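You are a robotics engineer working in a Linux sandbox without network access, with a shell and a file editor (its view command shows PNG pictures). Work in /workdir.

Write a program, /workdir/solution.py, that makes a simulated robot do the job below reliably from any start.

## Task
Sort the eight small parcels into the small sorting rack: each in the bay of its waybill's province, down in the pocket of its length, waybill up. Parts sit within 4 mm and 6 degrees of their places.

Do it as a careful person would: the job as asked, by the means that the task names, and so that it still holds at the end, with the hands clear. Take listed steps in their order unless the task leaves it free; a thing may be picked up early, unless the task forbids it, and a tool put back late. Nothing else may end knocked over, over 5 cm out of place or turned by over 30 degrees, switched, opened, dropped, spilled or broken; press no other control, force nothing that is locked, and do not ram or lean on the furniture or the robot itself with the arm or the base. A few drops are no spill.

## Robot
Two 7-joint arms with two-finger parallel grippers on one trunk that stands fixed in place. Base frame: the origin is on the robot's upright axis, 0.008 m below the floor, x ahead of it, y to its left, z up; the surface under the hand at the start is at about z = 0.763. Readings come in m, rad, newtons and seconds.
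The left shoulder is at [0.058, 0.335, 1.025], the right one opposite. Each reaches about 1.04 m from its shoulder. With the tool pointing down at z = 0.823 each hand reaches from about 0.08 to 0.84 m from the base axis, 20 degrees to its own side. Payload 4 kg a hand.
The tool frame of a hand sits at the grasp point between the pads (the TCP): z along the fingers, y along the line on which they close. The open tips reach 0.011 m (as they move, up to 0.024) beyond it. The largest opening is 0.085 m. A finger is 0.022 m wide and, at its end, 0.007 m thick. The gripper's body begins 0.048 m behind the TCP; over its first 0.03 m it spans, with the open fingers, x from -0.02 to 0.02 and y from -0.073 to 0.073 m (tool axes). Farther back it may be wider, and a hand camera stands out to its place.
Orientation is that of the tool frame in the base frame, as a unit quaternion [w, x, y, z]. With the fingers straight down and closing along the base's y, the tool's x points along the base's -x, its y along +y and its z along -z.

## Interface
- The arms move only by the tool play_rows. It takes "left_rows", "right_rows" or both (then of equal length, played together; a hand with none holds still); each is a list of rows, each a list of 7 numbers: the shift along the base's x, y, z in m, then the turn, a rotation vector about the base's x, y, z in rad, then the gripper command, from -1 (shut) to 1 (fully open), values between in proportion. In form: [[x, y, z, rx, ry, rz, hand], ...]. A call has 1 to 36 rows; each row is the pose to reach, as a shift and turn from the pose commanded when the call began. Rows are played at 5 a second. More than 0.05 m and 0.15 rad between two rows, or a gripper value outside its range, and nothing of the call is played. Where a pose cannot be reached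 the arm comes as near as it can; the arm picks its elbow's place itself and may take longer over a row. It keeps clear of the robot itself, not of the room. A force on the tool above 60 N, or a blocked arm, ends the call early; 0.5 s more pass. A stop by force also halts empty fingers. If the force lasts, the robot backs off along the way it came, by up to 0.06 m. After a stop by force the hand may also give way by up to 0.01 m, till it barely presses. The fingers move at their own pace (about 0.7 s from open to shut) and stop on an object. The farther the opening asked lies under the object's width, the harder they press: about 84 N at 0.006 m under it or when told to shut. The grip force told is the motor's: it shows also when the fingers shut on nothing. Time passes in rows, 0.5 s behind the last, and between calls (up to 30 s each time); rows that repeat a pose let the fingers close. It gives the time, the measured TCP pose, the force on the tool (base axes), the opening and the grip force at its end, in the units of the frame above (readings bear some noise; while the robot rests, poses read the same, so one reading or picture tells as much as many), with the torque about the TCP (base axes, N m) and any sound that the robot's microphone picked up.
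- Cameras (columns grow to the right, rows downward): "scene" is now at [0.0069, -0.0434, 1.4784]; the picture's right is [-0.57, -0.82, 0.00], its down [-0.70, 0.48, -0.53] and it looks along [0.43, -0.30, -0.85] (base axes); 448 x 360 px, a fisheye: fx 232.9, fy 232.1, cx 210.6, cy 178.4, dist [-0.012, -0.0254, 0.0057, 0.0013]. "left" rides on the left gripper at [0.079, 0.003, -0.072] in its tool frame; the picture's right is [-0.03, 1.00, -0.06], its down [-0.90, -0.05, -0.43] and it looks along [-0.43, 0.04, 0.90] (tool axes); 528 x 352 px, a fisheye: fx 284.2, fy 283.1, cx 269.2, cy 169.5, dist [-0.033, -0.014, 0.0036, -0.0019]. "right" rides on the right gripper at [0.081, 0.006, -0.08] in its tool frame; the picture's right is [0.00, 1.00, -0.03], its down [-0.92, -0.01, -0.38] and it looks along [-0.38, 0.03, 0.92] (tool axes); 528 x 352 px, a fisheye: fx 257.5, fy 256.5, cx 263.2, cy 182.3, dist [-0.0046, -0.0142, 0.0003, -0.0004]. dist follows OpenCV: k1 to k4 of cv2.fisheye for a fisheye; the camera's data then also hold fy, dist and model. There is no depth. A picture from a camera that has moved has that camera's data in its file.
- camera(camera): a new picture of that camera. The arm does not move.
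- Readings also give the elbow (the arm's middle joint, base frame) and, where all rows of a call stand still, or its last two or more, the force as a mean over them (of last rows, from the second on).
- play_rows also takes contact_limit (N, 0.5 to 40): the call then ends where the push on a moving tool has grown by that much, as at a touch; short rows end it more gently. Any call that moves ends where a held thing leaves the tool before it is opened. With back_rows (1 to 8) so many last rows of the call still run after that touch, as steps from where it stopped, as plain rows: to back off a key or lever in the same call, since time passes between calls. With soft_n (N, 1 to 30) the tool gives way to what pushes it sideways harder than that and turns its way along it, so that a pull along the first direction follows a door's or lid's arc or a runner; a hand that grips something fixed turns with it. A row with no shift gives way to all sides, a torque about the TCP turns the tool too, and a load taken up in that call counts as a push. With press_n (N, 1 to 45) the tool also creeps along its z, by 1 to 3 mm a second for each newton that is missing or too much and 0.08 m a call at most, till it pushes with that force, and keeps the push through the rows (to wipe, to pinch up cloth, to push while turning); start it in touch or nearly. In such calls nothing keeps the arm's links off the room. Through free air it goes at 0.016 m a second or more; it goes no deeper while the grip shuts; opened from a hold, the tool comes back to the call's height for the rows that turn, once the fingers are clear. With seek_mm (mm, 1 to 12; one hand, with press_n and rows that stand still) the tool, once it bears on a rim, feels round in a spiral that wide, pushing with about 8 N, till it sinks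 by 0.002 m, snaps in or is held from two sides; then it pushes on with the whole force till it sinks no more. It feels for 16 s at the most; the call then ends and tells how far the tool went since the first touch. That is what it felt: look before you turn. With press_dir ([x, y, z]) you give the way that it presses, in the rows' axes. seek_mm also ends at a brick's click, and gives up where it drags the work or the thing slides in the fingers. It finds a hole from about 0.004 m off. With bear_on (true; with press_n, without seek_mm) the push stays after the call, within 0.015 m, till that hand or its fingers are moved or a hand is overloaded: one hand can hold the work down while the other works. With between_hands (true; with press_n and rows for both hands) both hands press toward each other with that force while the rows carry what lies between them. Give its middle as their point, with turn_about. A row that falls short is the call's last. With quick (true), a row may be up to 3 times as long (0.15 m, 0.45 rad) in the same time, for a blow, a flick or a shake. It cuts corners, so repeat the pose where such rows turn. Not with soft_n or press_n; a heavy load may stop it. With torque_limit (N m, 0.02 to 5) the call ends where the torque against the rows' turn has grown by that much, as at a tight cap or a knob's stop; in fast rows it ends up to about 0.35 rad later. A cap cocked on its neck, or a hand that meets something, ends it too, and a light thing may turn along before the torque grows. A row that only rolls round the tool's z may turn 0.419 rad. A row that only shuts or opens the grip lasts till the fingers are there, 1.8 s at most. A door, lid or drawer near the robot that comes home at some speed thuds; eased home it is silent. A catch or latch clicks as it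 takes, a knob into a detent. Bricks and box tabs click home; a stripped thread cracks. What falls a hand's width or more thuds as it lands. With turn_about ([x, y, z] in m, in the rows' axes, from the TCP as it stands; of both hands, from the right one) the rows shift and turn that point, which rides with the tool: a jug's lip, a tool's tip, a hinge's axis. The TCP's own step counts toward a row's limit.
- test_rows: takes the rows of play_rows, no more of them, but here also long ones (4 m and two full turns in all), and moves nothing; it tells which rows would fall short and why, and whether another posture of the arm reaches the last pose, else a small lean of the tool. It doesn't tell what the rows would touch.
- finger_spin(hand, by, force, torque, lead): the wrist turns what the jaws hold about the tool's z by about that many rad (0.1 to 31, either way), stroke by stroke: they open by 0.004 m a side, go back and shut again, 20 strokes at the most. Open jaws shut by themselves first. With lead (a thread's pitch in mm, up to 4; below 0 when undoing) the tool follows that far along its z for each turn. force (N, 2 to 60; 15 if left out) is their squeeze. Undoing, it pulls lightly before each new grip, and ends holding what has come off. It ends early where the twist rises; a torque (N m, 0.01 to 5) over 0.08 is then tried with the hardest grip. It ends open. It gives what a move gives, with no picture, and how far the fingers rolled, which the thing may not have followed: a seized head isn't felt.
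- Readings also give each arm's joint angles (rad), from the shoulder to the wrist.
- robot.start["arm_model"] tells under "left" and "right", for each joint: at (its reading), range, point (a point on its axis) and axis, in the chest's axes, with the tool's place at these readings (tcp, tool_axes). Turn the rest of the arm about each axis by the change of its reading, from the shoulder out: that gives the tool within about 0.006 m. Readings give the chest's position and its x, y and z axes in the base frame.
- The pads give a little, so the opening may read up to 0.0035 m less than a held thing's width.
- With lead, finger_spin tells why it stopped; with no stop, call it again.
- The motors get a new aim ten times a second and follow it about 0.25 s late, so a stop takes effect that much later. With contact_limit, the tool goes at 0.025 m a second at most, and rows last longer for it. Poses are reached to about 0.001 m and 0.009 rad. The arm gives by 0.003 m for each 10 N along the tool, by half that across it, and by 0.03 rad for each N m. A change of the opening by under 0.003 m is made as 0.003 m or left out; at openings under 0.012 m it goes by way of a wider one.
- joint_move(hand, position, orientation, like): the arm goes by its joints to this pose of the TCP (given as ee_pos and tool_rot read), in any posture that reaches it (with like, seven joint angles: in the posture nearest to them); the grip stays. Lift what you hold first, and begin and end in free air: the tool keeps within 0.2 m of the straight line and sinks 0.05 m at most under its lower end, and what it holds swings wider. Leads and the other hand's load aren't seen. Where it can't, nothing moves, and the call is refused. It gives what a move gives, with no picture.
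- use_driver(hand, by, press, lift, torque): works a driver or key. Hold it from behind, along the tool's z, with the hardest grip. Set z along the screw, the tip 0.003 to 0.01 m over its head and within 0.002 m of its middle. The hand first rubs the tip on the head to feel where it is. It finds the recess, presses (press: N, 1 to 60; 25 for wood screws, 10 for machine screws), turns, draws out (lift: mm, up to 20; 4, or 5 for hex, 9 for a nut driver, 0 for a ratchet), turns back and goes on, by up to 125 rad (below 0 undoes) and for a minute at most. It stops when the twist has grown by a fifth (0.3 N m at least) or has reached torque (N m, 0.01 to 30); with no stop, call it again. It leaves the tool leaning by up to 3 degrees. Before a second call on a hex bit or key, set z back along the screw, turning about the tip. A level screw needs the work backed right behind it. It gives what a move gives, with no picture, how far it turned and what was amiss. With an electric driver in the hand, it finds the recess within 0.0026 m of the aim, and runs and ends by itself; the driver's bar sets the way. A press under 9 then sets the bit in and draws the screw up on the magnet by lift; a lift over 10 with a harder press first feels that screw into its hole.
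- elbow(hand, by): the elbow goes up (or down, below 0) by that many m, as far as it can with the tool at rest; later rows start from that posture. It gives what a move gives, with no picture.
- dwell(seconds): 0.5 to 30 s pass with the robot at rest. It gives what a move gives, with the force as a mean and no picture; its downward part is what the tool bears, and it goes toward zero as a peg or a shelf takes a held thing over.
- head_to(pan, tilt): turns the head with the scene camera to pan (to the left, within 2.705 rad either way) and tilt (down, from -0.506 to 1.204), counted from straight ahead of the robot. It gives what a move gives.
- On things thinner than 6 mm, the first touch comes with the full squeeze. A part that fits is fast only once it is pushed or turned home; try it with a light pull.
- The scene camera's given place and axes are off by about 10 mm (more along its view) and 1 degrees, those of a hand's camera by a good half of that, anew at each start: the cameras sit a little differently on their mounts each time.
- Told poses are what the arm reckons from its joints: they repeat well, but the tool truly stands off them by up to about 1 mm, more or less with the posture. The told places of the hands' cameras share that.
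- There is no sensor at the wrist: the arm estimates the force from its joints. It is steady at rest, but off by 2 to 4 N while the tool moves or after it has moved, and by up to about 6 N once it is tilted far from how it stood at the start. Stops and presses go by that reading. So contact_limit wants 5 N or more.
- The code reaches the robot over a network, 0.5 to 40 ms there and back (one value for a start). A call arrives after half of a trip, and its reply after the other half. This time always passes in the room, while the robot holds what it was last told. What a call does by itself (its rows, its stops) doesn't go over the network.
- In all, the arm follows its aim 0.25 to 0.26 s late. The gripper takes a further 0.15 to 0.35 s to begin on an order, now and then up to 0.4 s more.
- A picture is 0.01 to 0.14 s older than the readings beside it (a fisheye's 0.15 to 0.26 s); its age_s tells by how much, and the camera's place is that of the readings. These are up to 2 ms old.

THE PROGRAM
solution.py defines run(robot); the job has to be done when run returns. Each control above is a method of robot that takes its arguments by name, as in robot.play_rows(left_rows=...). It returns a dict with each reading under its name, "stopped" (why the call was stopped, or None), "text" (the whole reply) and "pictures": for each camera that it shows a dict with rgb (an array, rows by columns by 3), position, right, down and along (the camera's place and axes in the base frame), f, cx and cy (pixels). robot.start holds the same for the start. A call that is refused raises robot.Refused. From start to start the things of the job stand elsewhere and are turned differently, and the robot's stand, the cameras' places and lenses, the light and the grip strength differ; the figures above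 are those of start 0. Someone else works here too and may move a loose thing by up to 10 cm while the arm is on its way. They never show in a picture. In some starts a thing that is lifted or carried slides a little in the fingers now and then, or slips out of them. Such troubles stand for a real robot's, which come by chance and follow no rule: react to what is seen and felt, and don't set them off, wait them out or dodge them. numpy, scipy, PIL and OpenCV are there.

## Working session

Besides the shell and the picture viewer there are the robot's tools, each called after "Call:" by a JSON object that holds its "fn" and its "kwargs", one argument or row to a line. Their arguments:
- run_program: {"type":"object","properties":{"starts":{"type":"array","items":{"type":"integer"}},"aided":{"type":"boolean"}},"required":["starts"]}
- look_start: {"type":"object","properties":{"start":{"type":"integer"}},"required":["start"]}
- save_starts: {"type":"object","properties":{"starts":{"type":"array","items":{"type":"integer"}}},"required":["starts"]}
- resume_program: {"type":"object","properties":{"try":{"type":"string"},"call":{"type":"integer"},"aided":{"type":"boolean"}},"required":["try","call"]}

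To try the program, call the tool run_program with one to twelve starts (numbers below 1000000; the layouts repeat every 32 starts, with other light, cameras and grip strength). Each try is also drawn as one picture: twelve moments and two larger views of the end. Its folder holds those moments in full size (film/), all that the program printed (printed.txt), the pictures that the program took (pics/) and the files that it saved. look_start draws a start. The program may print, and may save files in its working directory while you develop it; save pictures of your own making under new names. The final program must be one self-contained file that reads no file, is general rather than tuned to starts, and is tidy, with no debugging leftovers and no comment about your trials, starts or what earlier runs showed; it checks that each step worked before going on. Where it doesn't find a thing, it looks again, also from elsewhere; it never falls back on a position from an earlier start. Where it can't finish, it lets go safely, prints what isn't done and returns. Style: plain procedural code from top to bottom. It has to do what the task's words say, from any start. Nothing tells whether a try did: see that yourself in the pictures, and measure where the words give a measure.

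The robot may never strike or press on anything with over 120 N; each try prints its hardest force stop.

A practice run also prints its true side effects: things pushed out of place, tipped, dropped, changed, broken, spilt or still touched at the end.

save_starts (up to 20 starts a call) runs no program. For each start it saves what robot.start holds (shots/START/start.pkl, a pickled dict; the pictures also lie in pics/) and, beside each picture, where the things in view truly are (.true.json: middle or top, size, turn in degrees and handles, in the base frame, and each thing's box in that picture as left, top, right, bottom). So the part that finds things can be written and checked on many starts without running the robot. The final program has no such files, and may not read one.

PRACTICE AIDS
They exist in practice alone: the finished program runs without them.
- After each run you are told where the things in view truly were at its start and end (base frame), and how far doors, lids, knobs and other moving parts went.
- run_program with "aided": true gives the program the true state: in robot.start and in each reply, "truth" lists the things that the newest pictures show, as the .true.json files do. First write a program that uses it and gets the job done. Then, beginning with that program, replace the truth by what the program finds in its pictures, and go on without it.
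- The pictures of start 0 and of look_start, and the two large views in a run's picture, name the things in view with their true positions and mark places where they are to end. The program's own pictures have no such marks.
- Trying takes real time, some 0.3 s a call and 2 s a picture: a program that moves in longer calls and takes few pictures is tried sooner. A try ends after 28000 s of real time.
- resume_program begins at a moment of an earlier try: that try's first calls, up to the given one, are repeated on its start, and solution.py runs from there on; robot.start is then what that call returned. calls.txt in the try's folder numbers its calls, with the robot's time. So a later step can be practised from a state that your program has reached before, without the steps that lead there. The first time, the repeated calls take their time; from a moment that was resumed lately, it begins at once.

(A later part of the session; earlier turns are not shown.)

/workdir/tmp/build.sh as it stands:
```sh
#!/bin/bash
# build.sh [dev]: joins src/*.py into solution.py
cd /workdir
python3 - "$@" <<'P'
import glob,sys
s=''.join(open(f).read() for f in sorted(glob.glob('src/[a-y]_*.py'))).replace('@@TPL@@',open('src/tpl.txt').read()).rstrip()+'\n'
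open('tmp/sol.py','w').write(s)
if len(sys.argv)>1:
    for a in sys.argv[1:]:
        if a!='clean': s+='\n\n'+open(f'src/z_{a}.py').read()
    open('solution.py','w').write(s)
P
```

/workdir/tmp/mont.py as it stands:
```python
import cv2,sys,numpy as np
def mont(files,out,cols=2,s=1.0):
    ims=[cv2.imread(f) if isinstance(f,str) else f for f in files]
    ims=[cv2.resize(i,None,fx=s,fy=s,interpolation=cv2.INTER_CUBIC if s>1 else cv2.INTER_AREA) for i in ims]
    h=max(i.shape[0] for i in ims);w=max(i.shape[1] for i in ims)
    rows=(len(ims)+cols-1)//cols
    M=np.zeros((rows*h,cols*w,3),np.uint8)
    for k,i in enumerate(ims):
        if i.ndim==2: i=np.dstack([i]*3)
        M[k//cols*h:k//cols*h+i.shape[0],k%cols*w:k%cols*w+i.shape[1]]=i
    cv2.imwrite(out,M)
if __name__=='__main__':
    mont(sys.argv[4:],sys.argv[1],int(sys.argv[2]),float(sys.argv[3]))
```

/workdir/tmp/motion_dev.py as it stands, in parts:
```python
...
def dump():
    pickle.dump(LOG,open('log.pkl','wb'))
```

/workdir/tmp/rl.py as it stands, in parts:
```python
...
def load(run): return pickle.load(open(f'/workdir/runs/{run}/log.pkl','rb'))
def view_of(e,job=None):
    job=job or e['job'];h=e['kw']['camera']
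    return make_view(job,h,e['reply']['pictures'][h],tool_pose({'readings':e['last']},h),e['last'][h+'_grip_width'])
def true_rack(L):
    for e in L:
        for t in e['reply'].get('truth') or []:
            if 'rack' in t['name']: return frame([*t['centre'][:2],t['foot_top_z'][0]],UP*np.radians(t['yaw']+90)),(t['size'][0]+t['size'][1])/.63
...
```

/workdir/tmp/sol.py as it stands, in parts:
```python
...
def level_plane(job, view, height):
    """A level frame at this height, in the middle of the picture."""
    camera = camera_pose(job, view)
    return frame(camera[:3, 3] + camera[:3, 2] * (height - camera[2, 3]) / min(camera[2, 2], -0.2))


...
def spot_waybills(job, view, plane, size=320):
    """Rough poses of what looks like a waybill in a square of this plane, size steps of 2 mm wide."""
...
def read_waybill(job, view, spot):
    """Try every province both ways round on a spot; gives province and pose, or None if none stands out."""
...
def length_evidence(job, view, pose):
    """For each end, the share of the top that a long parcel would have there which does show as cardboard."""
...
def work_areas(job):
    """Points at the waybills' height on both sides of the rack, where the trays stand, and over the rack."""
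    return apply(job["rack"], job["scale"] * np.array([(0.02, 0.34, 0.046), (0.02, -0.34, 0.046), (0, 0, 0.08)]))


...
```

```bash
cd /workdir && cat src/z_log.py src/z_drop.py; cat tmp/pl.sh tmp/show.sh tmp/rl.py tmp/sv.py tmp/ft.py; ls runs | tail -20; df -h /workdir | tail -1
```

```text
import pickle as _pickle, sys as _sys, time as _time, traceback as _tb
np.set_printoptions(suppress=True, linewidth=200, precision=2)
_LOG = []
_F = open("log.txt", "w")
_T0 = _time.time()


def _say(*a):
    print(*a, file=_F, flush=True)


class _Proxy:
    def __init__(self, robot):
        self._r, self.start, self.Refused, self.n, self.last = robot, robot.start, robot.Refused, 0, dict(robot.start)

    def __getattr__(self, name):
        def call(**kw):
            f, chain, job = _sys._getframe(1), [], None
            while f and f.f_code.co_name != "run":
                chain.append(f.f_code.co_name)
                job = f.f_locals.get("job", job)
                f = f.f_back
            chain = "<".join(c for c in chain if c not in ("play", "take_view", "<genexpr>", "_w"))
            try:
                r = getattr(self._r, name)(**kw)
            except self.Refused as e:
                _say("REFUSED", name, chain, e)
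                raise
            self.n += 1
            self.last.update(r)
            entry = dict(n=self.n, name=name, kw=kw, chain=chain, reply=r, last={k: v for k, v in self.last.items() if k.startswith(("left", "right", "time"))})
            if job is not None:
                entry["job"] = _pickle.loads(_pickle.dumps({k: v for k, v in job.items() if k not in ("robot", "readings")}))
            _LOG.append(entry)
            if name == "camera":
                _say(self.n, "PIC", kw["camera"], chain, round(_time.time() - _T0), round(_time.process_time()))
            else:
                h = "left" if "left_rows" in kw or kw.get("hand") == "left" else "right"
                nums = hand_numbers(tool_pose({"readings": r}, h))
                _say(self.n, f"{r['time_s']:.1f}", h[0], chain, np.round(nums[:3] * 1e3, 1), np.round(np.degrees(nums[3:]), 1), "F", r[h + "_force"],
                     "g", r[h + "_grip_width"], r[h + "_grip_force"], np.round(r[h + "_joint angles"], 1), "STOP " + str(r["stopped"]) if r["stopped"] else "")
            return r
        return call


def _wrap(name, show):
    f = globals()[name]

    def _w(*a, **k):
        r = f(*a, **k)
        try:
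            _say("   ", name, show(r, *a))
        except Exception as e:
            _say("   ", name, "show failed", repr(e))
        return r
    globals()[name] = _w


def _six(p):
    return None if p is None else np.r_[p[:3, 3] * 1e3, Rotation.from_matrix(p[:3, :3]).as_euler("ZYX", degrees=True)].round(1)


_D = np.array([1e3, 1e3, 1e3, 57.3, 57.3, 57.3])
_wrap("plan_next", lambda r, job: r and (r["kind"], r["hand"], r["to_pocket"], round(float(r["score"]), 2), "gap", r["gap"], "grip", (r["grip"][:3, 3] * 1e3).round(), "parcel", _six(job["parcels"][r["kind"]]).round(), "pick", (hand_numbers(job["parcels"][r["kind"]] @ r["grip"]) * _D)[3:].round(), "place", (hand_numbers(r["goal"] @ r["grip"]) * _D)[3:].round()))
_wrap("fit_carton", lambda r, *a: (_six(r[0]), r[1]))
_wrap("locate_tumbled", lambda r, *a: _six(r))
_wrap("grip_parcel", lambda r, job, *a: (r, job["firm"]))
_wrap("fit_rack", lambda r, job, *a: (round(r[1], 2), r[2], _six(np.linalg.inv(job["rack"]) @ r[0]["rack"])[:4]))
_wrap("measure_held", lambda r, *a: None if r is None else (hand_numbers(np.linalg.inv(r)) * [1e3, 1e3, 1e3, 57.3, 57.3, 57.3]).round(1))
_wrap("note_parcels", lambda r, job, *a: [k[0][:3] + k[1][0] for k in r])
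_run = run


def run(robot):
    t0 = _time.time()
    try:
        proxy = _Proxy(robot)
        _run(proxy)
    except BaseException:
        _tb.print_exc(file=_F)
        print('CRASH', _tb.format_exc()[-300:])
    _say("real time", _time.time() - t0)
    _pickle.dump([dict(n=0, name="start", reply=robot.start)] + _LOG, open("log.pkl", "wb"))
_carry, _dropped = carry, set()
_rng = None


def carry(job, plan, goal):
    global _rng
    if _rng is None:
        _rng = np.random.default_rng(int(job["robot"].start["pictures"]["left"]["f"] * 100))
    hand, kind = plan["hand"], plan["kind"]
    first = kind not in _dropped
    _dropped.add(kind)
    if not first or _rng.random() > 0.55:
        return _carry(job, plan, goal)
    path = carrying_path(job, hand, parcel_points(job, kind, plan["held"]), goal @ np.linalg.inv(plan["held"]))
    path = path[:1 + int(_rng.random() * len(path) * 0.8)]
    roll = _rng.choice([0, 0, 0, 0.7, -0.7])
    if roll:
        path.append(moved(path[-1], 0.02 * UP) @ frame(turn=(roll, 0, 0)))
    move(job, hand, path)
    opening = job["opening"][hand]
    _say("    DROP", kind, roll)
    set_opening(job, hand, opening + 0.02)
    set_opening(job, hand, opening)
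    return False
#!/bin/bash
# pl.sh run: plans, stops, drops, searches
awk '/^[0-9]/{n=$1} /plan_next|DROP|locate_tumbled|fit_carton|REFUSED|plan_drag/{print n, $0} /STOP/{s=$0; sub(/.*STOP/,"",s); print n, "  STOP", $4, s} /grip_parcel \(F/{print n,$0}' /workdir/runs/$1/log.txt | sed -E "s/array//g; s/'//g; s/[(),]//g; s/  +/ /g; s/\[ /[/g; s/([0-9])\.([] ])/\1\2/g; s/plan_next //; s/ gap 0.008//; s/ True//; s/; the commanded.*//; s/stopped in row//; s/(left|right) hand://; s/the force on the tool changed by as much as was asked/contact/; s/-0([] ])/0\1/g; s/np.float64//; s/(JIA|ZHE|HEN|SHA)[A-Z]+ (s|l)[a-z]+/\1\2/" | grep -vE "grip \[0 0 -?[0-9]\] parcel \[.* 0 0\] pick" | cut -c1-150
#!/bin/bash
# show.sh run first last : log lines between call numbers
awk -v a=$2 -v b=$3 '/^[0-9]/{n=$1} n>=a&&n<=b' /workdir/runs/$1/log.txt | sed -E 's/<transfer//; s/<sort_parcels//; s/<survey_rack//; s/( g [0-9.]+ [0-9.]+) \[[^]]*\]/\1/; s/; the commanded pose.*//; s/stopped in row/row/; s/ \((left|right) hand\)//; s/the force on the tool changed by as much as was asked/contact/; s/array//g; s/  +/ /g; s/\[ /[/g'"; s/'//g" | cut -c1-210
import pickle,sys,time
from sol import *
from mont import mont
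np.set_printoptions(suppress=True,linewidth=200,precision=1)
ID={('short',42):'JIANGSU',('short',44):'ZHEJIANG',('short',46):'HENAN',('short',48):'SHANDONG',('long',36):'SHANDONG',('long',38):'JIANGSU',('long',40):'ZHEJIANG',('long',42):'HENAN'}
def load(run): return pickle.load(open(f'/workdir/runs/{run}/log.pkl','rb'))
def view_of(e,job=None):
    job=job or e['job'];h=e['kw']['camera']
    return make_view(job,h,e['reply']['pictures'][h],tool_pose({'readings':e['last']},h),e['last'][h+'_grip_width'])
def true_rack(L):
    for e in L:
        for t in e['reply'].get('truth') or []:
            if 'rack' in t['name']: return frame([*t['centre'][:2],t['foot_top_z'][0]],UP*np.radians(t['yaw']+90)),(t['size'][0]+t['size'][1])/.63
def kind_of(t,k):
    ln=t['name'].split()[0];key=min([q for q in ID if q[0]==ln],key=lambda q:abs(q[1]-t['size'][2]/k*1e3));return ID[key],ln
def draw(e,job=None,v=None,rack=True,extra={}):
    job=job or e['job'];v=v or view_of(e,job);im=cv2.resize(np.asarray(v['lens']['rgb'])[...,::-1],None,fx=2,fy=2,interpolation=cv2.INTER_CUBIC)
    im=(255*(im/255)**.7).astype(np.uint8)
    if rack:
        for p in visible_edges(job,v)[1]: cv2.circle(im,tuple(np.rint(p*2+.5).astype(int)),1,(0,0,255),-1)
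    for k,p in {**job['parcels'],**extra}.items():
        for q in project(job,v,np.vstack([apply(p,box_points(*parcel_box(job,k,p)[1:],c)) for c in((12,2,2),(2,7,2),(2,2,5))])): cv2.circle(im,tuple(np.rint(q*2+.5).astype(int)),1,(0,255,0),-1)
    return im
if __name__=='__main__':
    L=load(sys.argv[1]);ns=[int(a) for a in sys.argv[3:]]
    mont([draw(L[n]) for n in ns],'a.png',2 if len(ns)<=4 else 3,float(sys.argv[2])/2)
from rl import *
ims=[]
for a in sys.argv[3:]:
    r,ns,last=(a.split(':')+[None])[:3];L=load(r)
    for n in map(int,ns.split(',')):
        n+=L[n]['name']!='camera'
        ims.append(draw(L[n],L[int(last)]['job'] if last else None,rack=False))
mont(ims,'a.png',int(sys.argv[1]),float(sys.argv[2])/2)
from rl import *
L=load(sys.argv[1]);kind=tuple(sys.argv[2].split(','));ns=[int(a) for a in sys.argv[3:]]
job=L[ns[-1]]['job'];job['parcels'].pop(kind,None);views=[view_of(L[n],job) for n in ns]
around=level_plane(job,views[0],job['rack'][2,3]+.06)[:3,3]
t=time.time();m,c=fit_carton(job,views,kind,around);print(time.time()-t,c,m[:3,3]*1e3)
p=locate_tumbled(job,views,kind,around)
if p is not None: print(apply(p,-UP*parcel_size(job,kind)/2)*1e3,np.degrees(np.arccos(p[2,2])))
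print([t for t in L[ns[-1]]['reply']['truth'] if t.get('tilt',0)>3])
q=m@frame(UP*parcel_size(job,kind)/2)
mont([draw(L[n],dict(job,parcels={kind:q}),v,False) for n,v in zip(ns,views)]+[cv2.resize((i*255*(.5+.5*f)).astype(np.uint8),None,fx=2,fy=2) for v,i,f in cardboard_maps(job,views)[:6-len(ns)]],'a.png',3,0.5)
021_start13
021_start14
021_start16
021_start17
021_start18
021_start19
021_start2
021_start21
021_start6
022_start0
023_start17
023_start2
023_start28
023_start30
024_start30
025_start30
026_start22
026_start23
026_start24
026_start25
/dev/vda        252G  3.8G   78G   5% /
```

```bash
cd /workdir && tmp/build.sh log && python3 -c "import ast;ast.parse(open('solution.py').read())" && cp -r src bak/src2
```

```text
(no output)
```

Call:
{"fn": "run_program", "kwargs": {
  "starts": [30,100,101,102,103,104]
}}

```text
start 30: the program ran to its end; ended at 463 s after 251 calls; force stops 0; side effects: none; picture: runs/027_start30/film.png
truly, at the start (base frame, m): long small parcel middle [0.676, -0.527, 0.784], turned -70.0 degrees; short small parcel middle [0.552, -0.553, 0.787], turned -79.0 degrees; short small parcel middle [0.673, -0.43, 0.785], turned -83.0 degrees; long small parcel middle [0.576, 0.133, 0.782], turned 94.0 degrees; short small parcel middle [0.717, 0.131, 0.788], turned 100.0 degrees; long small parcel middle [0.537, -0.457, 0.783], turned -104.0 degrees; long small parcel middle [0.716, 0.237, 0.785], turned -82.0 degrees; short small parcel middle [0.575, 0.235, 0.786], turned 57.0 degrees; green post tray middle [0.64, 0.189, 0.766], turned -84.0 degrees; small sorting rack middle [0.616, -0.138, 0.798], turned -93.0 degrees; grey post tray middle [0.599, -0.497, 0.766], turned -83.0 degrees
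truly, at the end (base frame, m): long small parcel middle [0.707, -0.187, 0.842], turned -94.0 degrees; short small parcel middle [0.533, -0.089, 0.798], turned -93.0 degrees; short small parcel middle [0.698, -0.099, 0.843], turned -94.0 degrees; long small parcel middle [0.544, -0.177, 0.793], turned 87.0 degrees; short small parcel middle [0.523, -0.26, 0.799], turned 87.0 degrees; long small parcel middle [0.719, -0.016, 0.841], turned -93.0 degrees; long small parcel middle [0.554, -0.007, 0.796], turned -93.0 degrees; short small parcel middle [0.688, -0.272, 0.844], turned 87.0 degrees; grey post tray middle [0.599, -0.497, 0.766], turned -83.0 degrees; green post tray middle [0.64, 0.189, 0.766], turned -84.0 degrees
All eight parcels are in their pockets.

start 100: the program ran to its end; ended at 381 s after 199 calls; force stops 0; side effects: none; picture: runs/027_start100/film.png
truly, at the start (base frame, m): long small parcel middle [0.499, -0.357, 0.769], turned -101.0 degrees; short small parcel middle [0.632, -0.361, 0.772], turned -153.0 degrees; short small parcel middle [0.782, 0.331, 0.77], turned 132.0 degrees; long small parcel middle [0.644, -0.262, 0.768], turned -101.0 degrees; short small parcel middle [0.485, -0.271, 0.773], turned -101.0 degrees; long small parcel middle [0.733, 0.236, 0.769], turned 38.0 degrees; long small parcel middle [0.612, 0.373, 0.77], turned 135.0 degrees; short small parcel middle [0.591, 0.251, 0.771], turned 67.0 degrees; grey post tray middle [0.677, 0.307, 0.754], turned -103.0 degrees; green post tray middle [0.571, -0.314, 0.754], turned -97.0 degrees; small sorting rack middle [0.628, 0.007, 0.781], turned -110.0 degrees
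truly, at the end (base frame, m): long small parcel middle [0.692, -0.057, 0.819], turned -111.0 degrees; short small parcel middle [0.572, 0.068, 0.781], turned -110.0 degrees; short small parcel middle [0.704, 0.019, 0.82], turned 70.0 degrees; long small parcel middle [0.558, -0.008, 0.777], turned -110.0 degrees; short small parcel middle [0.52, -0.071, 0.782], turned -110.0 degrees; long small parcel middle [0.743, 0.081, 0.818], turned 70.0 degrees; long small parcel middle [0.609, 0.131, 0.78], turned 70.0 degrees; short small parcel middle [0.655, -0.121, 0.821], turned 70.0 degrees; green post tray middle [0.571, -0.314, 0.754], turned -97.0 degrees; grey post tray middle [0.677, 0.307, 0.754], turned -103.0 degrees
All eight parcels are in their pockets.

start 101: the program ran to its end; ended at 442 s after 212 calls; force stops 0; side effects: none; picture: runs/027_start101/film.png
truly, at the start (base frame, m): long small parcel middle [0.695, 0.394, 0.784], turned -80.0 degrees; short small parcel middle [0.68, 0.297, 0.787], turned -145.0 degrees; short small parcel middle [0.581, -0.347, 0.785], turned -55.0 degrees; long small parcel middle [0.57, -0.226, 0.783], turned 89.0 degrees; short small parcel middle [0.535, 0.406, 0.788], turned -173.0 degrees; long small parcel middle [0.552, 0.281, 0.784], turned -88.0 degrees; long small parcel middle [0.693, -0.351, 0.785], turned -167.0 degrees; short small parcel middle [0.727, -0.247, 0.786], turned 80.0 degrees; green post tray middle [0.614, 0.345, 0.769], turned -87.0 degrees; small sorting rack middle [0.618, 0.02, 0.796], turned -98.0 degrees; grey post tray middle [0.651, -0.299, 0.769], turned -97.0 degrees
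truly, at the end (base frame, m): long small parcel middle [0.694, -0.028, 0.834], turned -98.0 degrees; short small parcel middle [0.549, 0.068, 0.796], turned -99.0 degrees; short small parcel middle [0.692, 0.048, 0.835], turned -98.0 degrees; long small parcel middle [0.553, -0.009, 0.791], turned 82.0 degrees; short small parcel middle [0.53, -0.078, 0.797], turned 82.0 degrees; long small parcel middle [0.715, 0.118, 0.833], turned -99.0 degrees; long small parcel middle [0.574, 0.138, 0.794], turned -98.0 degrees; short small parcel middle [0.67, -0.098, 0.836], turned 82.0 degrees; green post tray middle [0.614, 0.345, 0.769], turned -87.0 degrees; grey post tray middle [0.651, -0.299, 0.769], turned -97.0 degrees
All eight parcels are in their pockets.

start 102: the program ran to its end; ended at 713 s after 279 calls; force stops 0; side effects: none; picture: runs/027_start102/film.png
truly, at the start (base frame, m): long small parcel middle [0.593, -0.423, 0.789], turned 95.0 degrees; short small parcel middle [0.456, 0.388, 0.792], turned 151.0 degrees; short small parcel middle [0.445, -0.384, 0.79], turned -143.0 degrees; long small parcel middle [0.479, 0.282, 0.787], turned -91.0 degrees; short small parcel middle [0.61, -0.334, 0.793], turned 71.0 degrees; long small parcel middle [0.465, -0.27, 0.788], turned 81.0 degrees; long small parcel middle [0.623, 0.419, 0.79], turned -71.0 degrees; short small parcel middle [0.618, 0.314, 0.791], turned -115.0 degrees; small sorting rack middle [0.556, -0.002, 0.803], turned -81.0 degrees; grey post tray middle [0.539, -0.355, 0.771], turned -100.0 degrees; green post tray middle [0.554, 0.354, 0.771], turned -76.0 degrees
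truly, at the end (base frame, m): long small parcel middle [0.653, -0.03, 0.845], turned 98.0 degrees; short small parcel middle [0.467, 0.028, 0.803], turned 99.0 degrees; short small parcel middle [0.626, 0.052, 0.846], turned -81.0 degrees; long small parcel middle [0.495, -0.056, 0.797], turned -82.0 degrees; short small parcel middle [0.492, -0.136, 0.804], turned 99.0 degrees; long small parcel middle [0.465, -0.27, 0.788], turned 81.0 degrees; long small parcel middle [0.471, 0.11, 0.8], turned -81.0 degrees; short small parcel middle [0.65, -0.114, 0.847], turned -81.0 degrees; grey post tray middle [0.539, -0.356, 0.771], turned -100.0 degrees; green post tray middle [0.554, 0.354, 0.771], turned -76.0 degrees
Not sorted: long parcel for JIANGSU

start 103: the program ran to its end; ended at 499 s after 248 calls; force stops 0; side effects: none; picture: runs/027_start103/film.png
truly, at the start (base frame, m): long small parcel middle [0.747, 0.274, 0.787], turned 141.0 degrees; short small parcel middle [0.7, -0.325, 0.79], turned 107.0 degrees; short small parcel middle [0.533, -0.443, 0.788], turned -49.0 degrees; long small parcel middle [0.519, -0.33, 0.785], turned -95.0 degrees; short small parcel middle [0.597, 0.358, 0.791], turned -78.0 degrees; long small parcel middle [0.704, -0.438, 0.786], turned -110.0 degrees; long small parcel middle [0.557, 0.28, 0.788], turned 101.0 degrees; short small parcel middle [0.708, 0.174, 0.789], turned 67.0 degrees; small sorting rack middle [0.615, -0.084, 0.8], turned -94.0 degrees; green post tray middle [0.654, 0.274, 0.77], turned 58.0 degrees; grey post tray middle [0.614, -0.384, 0.77], turned 88.0 degrees
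truly, at the end (base frame, m): long small parcel middle [0.697, -0.129, 0.839], turned 86.0 degrees; short small parcel middle [0.54, -0.039, 0.8], turned 86.0 degrees; short small parcel middle [0.689, -0.049, 0.84], turned -94.0 degrees; long small parcel middle [0.548, -0.12, 0.795], turned -94.0 degrees; short small parcel middle [0.53, -0.194, 0.801], turned -93.0 degrees; long small parcel middle [0.71, 0.025, 0.838], turned -94.0 degrees; long small parcel middle [0.56, 0.035, 0.798], turned 86.0 degrees; short small parcel middle [0.68, -0.205, 0.841], turned 86.0 degrees; grey post tray middle [0.614, -0.384, 0.77], turned 88.0 degrees; green post tray middle [0.655, 0.274, 0.77], turned 58.0 degrees
All eight parcels are in their pockets.

start 104: the program ran to its end; ended at 485 s after 224 calls; force stops 0; side effects: none; picture: runs/027_start104/film.png
truly, at the start (base frame, m): long small parcel middle [0.479, 0.272, 0.777], turned -99.0 degrees; short small parcel middle [0.71, -0.447, 0.78], turned -140.0 degrees; short small parcel middle [0.492, 0.174, 0.778], turned 45.0 degrees; long small parcel middle [0.662, -0.351, 0.775], turned 96.0 degrees; short small parcel middle [0.614, 0.287, 0.781], turned -37.0 degrees; long small parcel middle [0.573, -0.472, 0.776], turned 113.0 degrees; long small parcel middle [0.629, 0.193, 0.778], turned 89.0 degrees; short small parcel middle [0.534, -0.393, 0.779], turned 147.0 degrees; small sorting rack middle [0.586, -0.087, 0.791], turned -87.0 degrees; grey post tray middle [0.548, 0.233, 0.758], turned -86.0 degrees
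truly, at the end (base frame, m): long small parcel middle [0.686, -0.126, 0.835], turned -87.0 degrees; short small parcel middle [0.497, -0.047, 0.791], turned -87.0 degrees; short small parcel middle [0.663, -0.038, 0.836], turned 93.0 degrees; long small parcel middle [0.52, -0.135, 0.786], turned 94.0 degrees; short small parcel middle [0.507, -0.22, 0.792], turned -86.0 degrees; long small parcel middle [0.675, 0.047, 0.834], turned 93.0 degrees; long small parcel middle [0.51, 0.038, 0.789], turned 93.0 degrees; short small parcel middle [0.674, -0.211, 0.837], turned 93.0 degrees; grey post tray middle [0.548, 0.233, 0.758], turned -86.0 degrees; green post tray middle [0.614, -0.421, 0.758], turned -74.0 degrees
All eight parcels are in their pockets.
```

```bash
cd /workdir && grep -nE "note_parcels|plan_next|PIC.*(search|sort_parcels$|check)|locate_tum|fit_carton" runs/027_start102/log.txt | sed -E "s/array//g; s/'//g; s/  +/ /g" | cut -c1-170 | awk 'NR<8 || NR>60' | head -90
```

```text
56: note_parcels [HENs, HENl, ZHEs, SHAl]
60: note_parcels [JIAs, SHAs, ZHEl]
61: plan_next ((SHANDONG, short), right, True, -0.01, gap, 0.008, grip, ([ 0., 0., -4.]), parcel, ([ 610., -334., 820., 161., -0., -0.]), pick, ([-19., 20., 0.]), place, 
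64: note_parcels [SHAs, ZHEl]
67: note_parcels [ZHEl, SHAs]
70: note_parcels [ZHEl, SHAs]
100: note_parcels [JIAs, SHAs]
347: note_parcels [JIAs, HENs, HENl, SHAl]
349:213 PIC left look_at<search_around<reach_for<transfer<sort_parcels 613 102
350: note_parcels [HENs, HENl]
352:215 PIC left look_at<search_around<reach_for<transfer<sort_parcels 625 106
353: note_parcels []
355:217 PIC left look_at<search_around<reach_for<transfer<sort_parcels 635 109
356: note_parcels [HENl]
358:219 PIC left look_at<search_around<reach_for<transfer<sort_parcels 644 112
359: note_parcels []
361:221 PIC left look_at<search_around<reach_for<transfer<sort_parcels 655 116
362: note_parcels []
363: fit_carton (([334.8, 452.4, 764.3, -92.3, 1.4, 112.7]), np.float64(0.2694086087444665))
364: locate_tumbled None
365: plan_next None
367:223 PIC left look_at<check_rack<sort_parcels 667 122
371: note_parcels []
373:225 PIC left look_at<search_around<check_rack<sort_parcels 672 124
374: note_parcels [HENl]
377:228 PIC left look_at<search_around<check_rack<sort_parcels 685 129
378: note_parcels [SHAs, JIAs, ZHEl, HENs, ZHEs, HENl, SHAl]
381:231 PIC right look_at<search_around<check_rack<sort_parcels 698 133
382: note_parcels [SHAs, JIAs, ZHEl, ZHEs, SHAl]
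384:233 PIC right look_at<search_around<check_rack<sort_parcels 708 137
385: note_parcels [SHAs, JIAs, ZHEl, ZHEs, SHAl]
388:236 PIC left look_at<search_around<check_rack<sort_parcels 720 142
389: note_parcels [SHAs, HENs, ZHEs, HENl, SHAl]
391:238 PIC left look_at<search_around<check_rack<sort_parcels 730 147
392: note_parcels [SHAs, HENs, HENl, SHAl, JIAl]
395:241 PIC right look_at<search_around<check_rack<sort_parcels 744 152
396: note_parcels [SHAs, JIAs, HENs, HENl, SHAl, JIAl]
398:243 PIC right look_at<search_around<check_rack<sort_parcels 755 157
399: note_parcels [SHAs, JIAs, HENs, HENl, SHAl, JIAl]
402:246 PIC left look_at<search_around<sort_parcels 767 162
403: note_parcels [JIAs, HENs, HENl]
405:248 PIC left look_at<search_around<sort_parcels 780 167
406: note_parcels [HENl]
408:250 PIC left look_at<search_around<sort_parcels 792 172
409: note_parcels [HENs, HENl]
411:252 PIC left look_at<search_around<sort_parcels 804 177
412: note_parcels []
414:254 PIC left look_at<search_around<sort_parcels 815 181
415: note_parcels [JIAs, HENs, HENl, SHAl]
416: fit_carton (([344.5, 354.2, 791.2, -92.9, 2.4, 84.9]), np.float64(0.3040667280365311))
417: locate_tumbled [342.7 355.1 770.9 -92.9 2.4 174.9]
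418: plan_next ((JIANGSU, long), left, False, -3.38, gap, 0.008, grip, ([ 0., 0., -42.]), parcel, ([343., 355., 771., -93., 2., 175.]), pick, ([82., 47., 8.]), place, ([-
421: note_parcels [JIAs, HENs, HENl, SHAl]
423:258 PIC left look_at<search_around<reach_for<transfer<sort_parcels 841 195
424: note_parcels [HENs, HENl]
426:260 PIC left look_at<search_around<reach_for<transfer<sort_parcels 853 200
427: note_parcels []
429:262 PIC left look_at<search_around<reach_for<transfer<sort_parcels 862 203
430: note_parcels [HENs, HENl]
432:264 PIC left look_at<search_around<reach_for<transfer<sort_parcels 872 206
433: note_parcels []
435:266 PIC left look_at<search_around<reach_for<transfer<sort_parcels 883 210
436: note_parcels []
437: fit_carton (([335.8, 447.1, 767.8, -92.5, -4.4, 109.7]), np.float64(0.25679738491991033))
438: locate_tumbled None
439: plan_next None
441:268 PIC left look_at<check_rack<sort_parcels 899 218
443: note_parcels [SHAs, JIAs, ZHEl, HENs, ZHEs, HENl, SHAl]
445:270 PIC left look_at<search_around<sort_parcels 904 219
446: note_parcels [JIAs, HENs, HENl, SHAl]
448:272 PIC left look_at<search_around<sort_parcels 918 224
449: note_parcels [HENl]
451:274 PIC left look_at<search_around<sort_parcels 931 229
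452: note_parcels [HENs, HENl, SHAl]
454:276 PIC left look_at<search_around<sort_parcels 943 234
455: note_parcels []
457:278 PIC left look_at<search_around<sort_parcels 956 239
458: note_parcels [JIAs, HENs, HENl, SHAl]
459: fit_carton (([342.7, 371.8, 788.4, -92.1, 1. , -91.5]), np.float64(0.3310304718060347))
460: locate_tumbled [342.1 372.2 768. -92.1 1. 178.5]
```

```bash
cd /workdir && grep -E "plan_next" runs/027_start102/log.txt | sed -E "s/array//g; s/[',()]//g; s/  +/ /g" | cut -c1-170; tmp/show.sh 027_start102 30 46 | grep -E "PIC|note"; grep -n "JIAl" runs/027_start102/log.txt | head -5; tmp/show.sh 027_start102 200 212 | cut -c1-150
```

```text
 plan_next SHANDONG short right True -0.01 gap 0.008 grip [ 0. 0. -4.] parcel [ 610. -334. 820. 161. -0. -0.] pick [-19. 20. 0.] place [ 9. 20. 0.]
 plan_next JIANGSU short right True -0.03 gap 0.008 grip [ 0. 0. -4.] parcel [ 445. -385. 814. -53. 0. 0.] pick [-53. 20. 0.] place [ 9. 20. 0.]
 plan_next ZHEJIANG long right True -0.28 gap 0.008 grip [0. 0. 2.] parcel [ 593. -424. 813. -175. 0. -0.] pick [ 5. 20. 0.] place [ 9. 20. 0.]
 plan_next HENAN short left True -0.07 gap 0.008 grip [ 0. 0. -4.] parcel [ 456. 388. 818. -119. -0. -0.] pick [61. 20. 0.] place [ 9. 20. 0.]
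 plan_next ZHEJIANG short left True -0.09 gap 0.008 grip [ 0. 0. -4.] parcel [619. 314. 816. -25. -0. -0.] pick [-25. 20. -0.] place [ 9. 20. 0.]
 plan_next HENAN long left True -0.29 gap 0.008 grip [0. 0. 2.] parcel [624. 420. 814. 19. -0. -0.] pick [19. 20. -0.] place [ 9. 20. 0.]
 plan_next SHANDONG long left True -0.31 gap 0.008 grip [0. 0. 2.] parcel [479. 282. 807. -1. -0. -0.] pick [-1. 20. -0.] place [ 9. 20. 0.]
 plan_next SHANDONG long left True -0.39 gap 0.008 grip [0. 0. 2.] parcel [481. 282. 807. -1. -0. -0.] pick [-1. 11. -0.] place [ 9. 11. 0.]
 plan_next None
 plan_next JIANGSU long left False -3.33 gap 0.008 grip [ 0. 0. -42.] parcel [335. 368. 764. -92. -2. 174.] pick [83. 43. 8.] place [-91. -45. 0.]
 plan_next None
 plan_next JIANGSU long left False -3.38 gap 0.008 grip [ 0. 0. -42.] parcel [343. 355. 771. -93. 2. 175.] pick [82. 47. 8.] place [-91. -45. 0.]
 plan_next None
31 PIC left look_at 85 11
34 PIC left look_at 95 12
36 PIC left look_at 101 14
39 PIC left look_at 112 16
 note_parcels [HENs, HENl, ZHEs, SHAl]
42 PIC right look_at 118 18
 note_parcels [JIAs, SHAs, ZHEl]
44 PIC right reach_for 123 19
 note_parcels [SHAs, ZHEl]
46 PIC right reach_for 128 20
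 note_parcels [ZHEl, SHAs]
392:    note_parcels ['SHAs', 'HENs', 'HENl', 'SHAl', 'JIAl']
396:    note_parcels ['SHAs', 'JIAs', 'HENs', 'HENl', 'SHAl', 'JIAl']
399:    note_parcels ['SHAs', 'JIAs', 'HENs', 'HENl', 'SHAl', 'JIAl']
200 381.8 l move<travel<look_at<search_around [428.2 350.4 1002. ] [0.2 23.1 -0.3] F [0.7, 0.5, 1.9] g 0.0853 0.0 
201 PIC left look_at<search_around 524 67
 note_parcels [JIAs, HENs, HENl]
202 392.8 l move<travel<look_at<search_around [526.2 380.7 1022.5] [85.8 -11.5 -0.1] F [-0.7, -1.6, 0.2] g 0.0853 0.1 
203 PIC left look_at<search_around 541 73
 note_parcels [HENl]
204 403.2 l move<travel<look_at<search_around [540.6 350.7 1024. ] [0.3 -8.4 -0.1] F [0.6, 1.0, -0.2] g 0.0853 0.1 
205 PIC left look_at<search_around 557 78
 note_parcels [HENs, HENl, SHAl]
206 412.9 l move<travel<look_at<search_around [522.2 322.6 1022.2] [-86.3 -11.5 0. ] F [-1.1, 1.4, 0.5] g 0.0853 0.0 
207 PIC left look_at<search_around 571 83
 note_parcels []
208 422.8 l move<travel<look_at<search_around [382.7 344.5 964. ] [-20.4 40.5 -0.3] F [-1.4, -0.5, -1.2] g 0.0853 0.0 
209 PIC left look_at<search_around 586 89
 note_parcels [JIAs, HENs, HENl]
 fit_carton (([337.4, 368.7, 784.5, -91.7, -1.6, 174.4]), np.float64(0.3269298243142477))
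 locate_tumbled [335.4 368.2 764.2 -91.7 -1.6 174.4]
 plan_next ((JIANGSU, long), left, False, -3.33, gap, 0.008, grip, ([0., 0., -42.]), parcel, ([335., 368., 764., -92., -2., 174.]), pick, ([83., 43., 
210 434.7 l move<travel<reach_for [382.7 345.5 964.8] [-19. 40.4 -0.4] F [-2.1, 0.7, -0.5] g 0.0699 0.0 
211 PIC left reach_for 606 99
 note_parcels [JIAs, HENs, HENl, SHAl]
212 439.4 l move<travel<look_at<search_around<reach_for [242. 365.8 1003. ] [-0.4 23.1 0.1] F [-1.2, -1.6, 1.6] g 0.0853 0.0 
```

```bash
cd /workdir/tmp && python3 sv.py 2 1.0 027_start102:42,209,223,241 && echo ok
```

```text
ok
```

View /workdir/tmp/a.png

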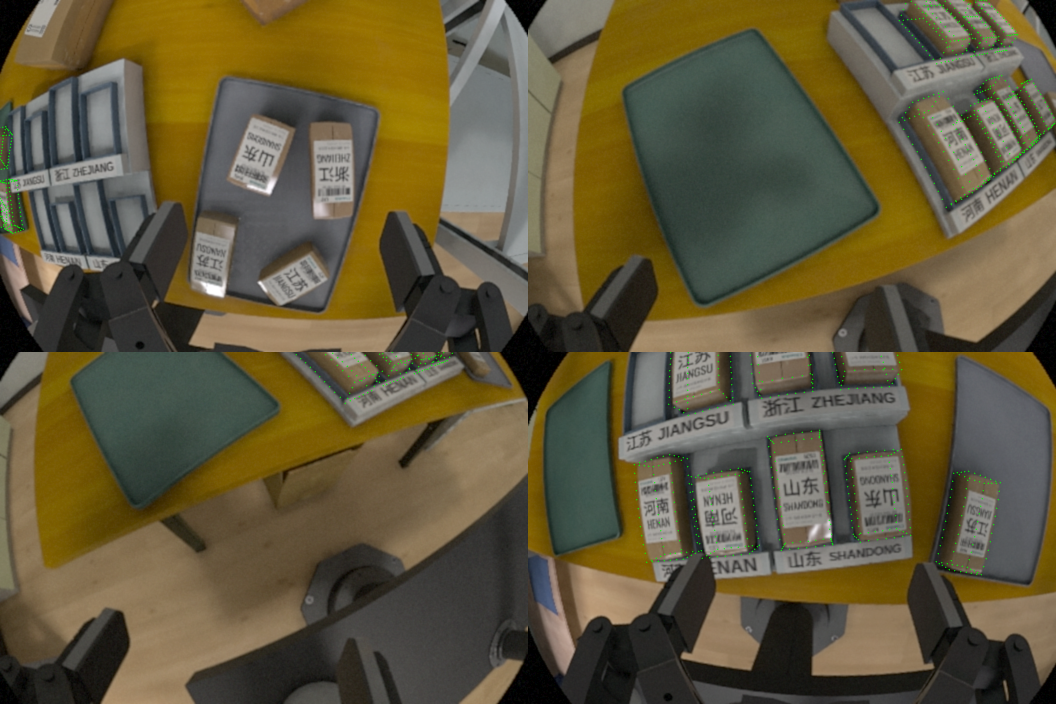

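```bash
cd /workdir/tmp && ./show.sh 027_start102 212 226 | grep -v note_ | cut -c1-250; grep -E "^(220|222|224) " ../runs/027_start102/log.txt | cut -c1-400; cat > t12.py <<'E'
from rl import *
L=load('027_start102');e=L[42];job=e['job'];v=view_of(e)
for s in spot_waybills(job,v,level_plane(job,v,work_areas(job)[1][2])):
    r=read_waybill(job,v,s)
    if r: print(r[0],r[1][:3,3]*1e3,length_evidence(job,v,r[1]))
E
python3 t12.py
```

```text
212 439.4 l move<travel<look_at<search_around<reach_for [242. 365.8 1003. ] [-0.4 23.1 0.1] F [-1.2, -1.6, 1.6] g 0.0853 0.0 
213 PIC left look_at<search_around<reach_for 613 102
214 448.6 l move<travel<look_at<search_around<reach_for [339.4 397.8 1022.3] [86.2 -11.3 0.2] F [0.1, 0.6, -0.6] g 0.0853 0.1 
215 PIC left look_at<search_around<reach_for 625 106
216 456.4 l move<travel<look_at<search_around<reach_for [353.9 366.3 1023. ] [-0. -8.9 -0.1] F [0.7, -1.0, 1.3] g 0.0853 0.1 
217 PIC left look_at<search_around<reach_for 635 109
218 463.9 l move<travel<look_at<search_around<reach_for [336.1 339. 1022.5] [-85.7 -11.3 0.3] F [1.1, 1.4, 1.8] g 0.0853 0.1 
219 PIC left look_at<search_around<reach_for 644 112
220 471.9 l move<travel<look_at<search_around<reach_for [216.9 358. 973.6] [-30.6 32.7 0. ] F [-2.5, 0.6, 0.8] g 0.0853 0.1 
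221 PIC left look_at<search_around<reach_for 655 116
 fit_carton (([334.8, 452.4, 764.3, -92.3, 1.4, 112.7]), np.float64(0.2694086087444665))
 locate_tumbled None
 plan_next None
222 479.0 l move<travel<look_at<check_rack [222.5 350.6 977.5] [-30.1 32.5 -0.1] F [-0.9, 0.4, -0.7] g 0.0853 0.0 
223 PIC left look_at<check_rack 667 122
 fit_rack (0.0, 0, ([0., 0., 0., 0.]))
 fit_rack (0.0, 0, ([0., 0., 0., 0.]))
 fit_rack (0.77, 17, ([-0.3, -60.2, 0. , -0.2]))
224 482.0 l move<travel<look_at<search_around<check_rack [229.4 344.3 979.2] [-29.3 32.1 -0.4] F [-1.3, 1.0, -0.2] g 0.0853 0.1 
225 PIC left look_at<search_around<check_rack 672 124
226 492.5 l move<travel<look_at<search_around<check_rack [616.9 91.7 1021. ] [81.6 -9.8 0.1] F [-1.3, -0.1, -0.1] g 0.0853 0.0 
220 471.9 l move<travel<look_at<search_around<reach_for<transfer<sort_parcels [216.9 358.  973.6] [-30.6  32.7   0. ] F [-2.5, 0.6, 0.8] g 0.0853 0.1 [-3.   0.7 -2.3  2.5 -0.   0.9  1.1] 
222 479.0 l move<travel<look_at<check_rack<sort_parcels [222.5 350.6 977.5] [-30.1  32.5  -0.1] F [-0.9, 0.4, -0.7] g 0.0853 0.0 [-2.9  0.7 -2.4  2.5  0.   0.8  1. ] 
224 482.0 l move<travel<look_at<search_around<check_rack<sort_parcels [229.4 344.3 979.2] [-29.3  32.1  -0.4] F [-1.3, 1.0, -0.2] g 0.0853 0.1 [-2.8  0.7 -2.4  2.5  0.1  0.8  0.8] 
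JIANGSU [ 445.2 -385.   813.8] [np.float64(0.0), np.float64(0.0)]
SHANDONG [ 610.1 -334.4  819.9] [np.float64(0.0), np.float64(0.0)]
ZHEJIANG [ 592.8 -423.8  812.6] [np.float64(0.865625), np.float64(0.996875)]
JIANGSU [ 464.2 -270.   808.7] [np.float64(0.5363636363636364), np.float64(0.84375)]
```

```bash
cd /workdir/tmp && cat > t12.py <<'E'
from rl import *
L=load('027_start102')
for n in (208,210,222,224):
    print(n,L[n]['reply']['text'][:700].replace('\n',' | '));print(len(L[n]['kw']['left_rows']),np.round(L[n]['kw']['left_rows'][:3],3).tolist(),np.round(L[n]['kw']['left_rows'][-1],3).tolist())
E
python3 t12.py
```

```text
208 time_s: 422.8 | left_ee_pos: [0.3827, 0.3445, 0.964] | left_tool_rot: [0.064, 0.923, -0.167, 0.34] | left_force: [-1.4, -0.5, -1.2] | left_ft_torque: [0.41, -0.14, 0.18] | left_grip_width: 0.0853 | left_grip_force: 0.0 | left_joint angles: [-1.941, 0.567, -1.883, 2.525, 0.929, 0.239, -0.305] | left_elbow: [-0.0328, 0.5308, 1.3829] | left hand out of reach, approached as far as the arm can: row 19 (row 19: joint 4 at its end (1 is at the shoulder); short by 0.007 m and 0.052 rad) | right_ee_pos: [0.42, -0.4238, 1.0801] | right_tool_rot: [-0.002, 0.989, 0.0, 0.147] | right_force: [-0.4, -0.1, -0.8] | right_ft_torque: [0.28, -0.09, 0.02] | right_grip_width: 0.0621 | right_grip_force: 0.0 | right_joint angles: [-0.054, -0.058,
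26 [[-0.008, 0.001, -0.003, -0.05, -0.005, 0.063, 1.0], [-0.015, 0.002, -0.007, -0.099, -0.013, 0.125, 1.0], [-0.023, 0.003, -0.01, -0.149, -0.024, 0.188, 1.0]] [-0.184, 0.028, -0.098, -0.896, -0.954, 1.307, 1.0]
210 time_s: 434.7 | left_ee_pos: [0.3827, 0.3455, 0.9648] | left_tool_rot: [0.06, 0.925, -0.156, 0.34] | left_force: [-2.1, 0.7, -0.5] | left_ft_torque: [0.26, 0.13, 0.12] | left_grip_width: 0.0699 | left_grip_force: 0.0 | left_joint angles: [-1.96, 0.55, -1.895, 2.529, 0.923, 0.229, -0.321] | left_elbow: [-0.0341, 0.5229, 1.3871] | left hand out of reach, approached as far as the arm can: row 1 (row 1: joint 4 at its end (1 is at the shoulder); short by 0.003 m and 0.07 rad) | right_ee_pos: [0.42, -0.4238, 1.0801] | right_tool_rot: [-0.002, 0.989, 0.0, 0.147] | right_force: [-0.9, 0.4, -0.9] | right_ft_torque: [0.17, -0.12, 0.03] | right_grip_width: 0.0621 | right_grip_force: 0.0 | right_joint angles: [-0.054, -0.059, 0.272, 
26 [[-0.002, 0.001, -0.001, 0.004, -0.003, 0.082, 0.656], [-0.003, 0.002, -0.002, 0.008, -0.006, 0.165, 0.656], [-0.005, 0.003, -0.003, 0.012, -0.008, 0.247, 0.656]] [-0.036, 0.025, -0.088, 0.129, 0.023, 1.894, 0.656]
222 time_s: 479.0 | left_ee_pos: [0.2225, 0.3506, 0.9775] | left_tool_rot: [0.073, 0.927, -0.249, 0.27] | left_force: [-0.9, 0.4, -0.7] | left_ft_torque: [0.06, 0.19, 0.15] | left_grip_width: 0.0853 | left_grip_force: 0.0 | left_joint angles: [-2.911, 0.726, -2.363, 2.531, 0.016, 0.85, 1.002] | left_elbow: [-0.212, 0.3769, 1.342] | left hand out of reach, approached as far as the arm can: row 1 (row 1: joint 4 at its end (1 is at the shoulder); short by 0.02 m and 0.017 rad) | right_ee_pos: [0.4199, -0.4239, 1.0801] | right_tool_rot: [-0.002, 0.989, 0.0, 0.147] | right_force: [-1.0, -0.1, 0.0] | right_ft_torque: [0.24, -0.19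, -0.07] | right_grip_width: 0.0621 | right_grip_force: 0.1 | right_joint angles: [-0.054, -0.058, 0.272
17 [[0.016, -0.024, 0.007, 0.006, 0.01, 0.036, 1.0], [0.032, -0.048, 0.014, 0.011, 0.02, 0.071, 1.0], [0.048, -0.073, 0.02, 0.016, 0.03, 0.107, 1.0]] [0.239, -0.363, 0.102, 0.045, 0.167, 0.532, 1.0]
224 time_s: 482.0 | left_ee_pos: [0.2294, 0.3443, 0.9792] | left_tool_rot: [0.073, 0.93, -0.244, 0.267] | left_force: [-1.3, 1.0, -0.2] | left_ft_torque: [0.14, 0.15, -0.05] | left_grip_width: 0.0853 | left_grip_force: 0.1 | left_joint angles: [-2.813, 0.742, -2.402, 2.529, 0.068, 0.824, 0.834] | left_elbow: [-0.211, 0.4051, 1.3381] | left hand out of reach, approached as far as the arm can: row 1 (row 1: joint 4 at its end (1 is at the shoulder); short by 0.02 m and 0.017 rad) | right_ee_pos: [0.42, -0.4239, 1.0801] | right_tool_rot: [-0.002, 0.989, 0.0, 0.147] | right_force: [-1.2, -0.4, -0.1] | right_ft_torque: [0.26, -0.21, -0.09] | right_grip_width: 0.0621 | right_grip_force: 0.0 | right_joint angles: [-0.054, -0.058, 0.2
17 [[0.021, -0.02, 0.002, 0.005, 0.01, 0.035, 1.0], [0.042, -0.04, 0.003, 0.011, 0.02, 0.07, 1.0], [0.062, -0.06, 0.005, 0.015, 0.03, 0.105, 1.0]] [0.311, -0.299, 0.025, 0.045, 0.163, 0.524, 1.0]
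```

```bash
cd /workdir/tmp && cat > mkcases.py <<'E'
# collects every 5-view search of aided runs with the truth of the missing parcel
from rl import *
import glob,re,os
out=[]
for r in sorted(glob.glob('/workdir/runs/02[0-9]_*')):
    r=os.path.basename(r)
    if not os.path.exists(f'/workdir/runs/{r}/log.txt'): continue
    txt=open(f'/workdir/runs/{r}/log.txt').read()
    if 'fit_carton' not in txt: continue
    L=load(r);n=0;ends=[]
    for line in txt.splitlines():
        if line[:1].isdigit(): n=int(line.split()[0])
        elif 'fit_carton' in line and n not in ends: ends.append(n)
    tr=true_rack(L)
    for n in ends:
        ns=[e['n'] for e in L[:n+1] if e['name']=='camera'][-5:]
        job=L[n]['job'];truth={}
        if tr:
            for m in ns:
                for t in L[m]['reply'].get('truth') or []:
                    if 'small parcel' in t['name']: truth[tuple(np.round(t['centre'],2))]=t
        out.append(dict(run=r,ns=ns,es=[L[m] for m in ns],truth=list(truth.values()),after=L[min(n+1,len(L)-1)].get('job')))
        print(r,ns,[(t['name'][:5],np.round(np.array(t['centre'])*1e3).tolist(),t.get('tilt')) for t in truth.values() if t.get('tilt',0)>3])
    del L
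pickle.dump(out,open('searches.pkl','wb'))
E
python3 mkcases.py | cut -c1-170
```

```text
023_start2 [235, 237, 239, 241, 243] []
023_start30 [200, 202, 204, 206, 208] [('long ', [575.0, 56.0, 796.0], 69)]
023_start30 [286, 288, 290, 292, 294] [('long ', [575.0, 67.0, 785.0], 18)]
026_start22 [67, 69, 71, 73, 75] [('short', [600.0, -117.0, 784.0], 90)]
026_start22 [91, 93, 95, 97, 100] [('short', [461.0, -99.0, 804.0], 85), ('short', [600.0, -117.0, 784.0], 90)]
026_start22 [156, 158, 160, 162, 164] [('short', [641.0, -259.0, 804.0], 90), ('short', [600.0, -117.0, 784.0], 90)]
026_start22 [378, 380, 382, 384, 386] [('short', [600.0, -117.0, 784.0], 90)]
026_start22 [389, 391, 393, 395, 397] [('short', [600.0, -117.0, 784.0], 90)]
026_start22 [402, 404, 406, 408, 410] [('short', [600.0, -117.0, 784.0], 90)]
026_start22 [413, 415, 417, 419, 421] [('short', [600.0, -117.0, 784.0], 90)]
026_start22 [428, 430, 432, 434, 436] [('short', [600.0, -117.0, 784.0], 90)]
026_start22 [439, 441, 443, 445, 447] [('short', [600.0, -117.0, 784.0], 90)]
026_start23 [143, 145, 147, 149, 151] [('long ', [526.0, -300.0, 808.0], 90)]
026_start23 [292, 294, 296, 298, 300] [('long ', [533.0, -301.0, 809.0], 89)]
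026_start23 [429, 431, 433, 435, 437] [('long ', [627.0, -385.0, 821.0], 90)]
026_start24 [264, 266, 268, 270, 273] [('long ', [627.0, 104.0, 777.0], 90)]
026_start24 [348, 350, 352, 354, 356] [('long ', [630.0, 92.0, 777.0], 90)]
026_start24 [366, 368, 370, 372, 374] [('long ', [630.0, 92.0, 777.0], 90)]
026_start24 [378, 380, 382, 384, 386] [('long ', [630.0, 92.0, 777.0], 90)]
026_start25 [187, 189, 191, 193, 195] [('long ', [653.0, 299.0, 775.0], 90)]
026_start25 [349, 351, 353, 355, 357] [('long ', [723.0, 251.0, 808.0], 90)]
027_start101 [93, 95, 97, 99, 101] []
027_start102 [201, 203, 205, 207, 209] []
027_start102 [213, 215, 217, 219, 221] []
027_start102 [246, 248, 250, 252, 254] []
027_start102 [258, 260, 262, 264, 266] []
027_start102 [270, 272, 274, 276, 278] []
027_start103 [234, 236, 238, 240, 242] []
027_start104 [110, 112, 114, 116, 118] []
027_start104 [192, 194, 196, 198, 200] []
```

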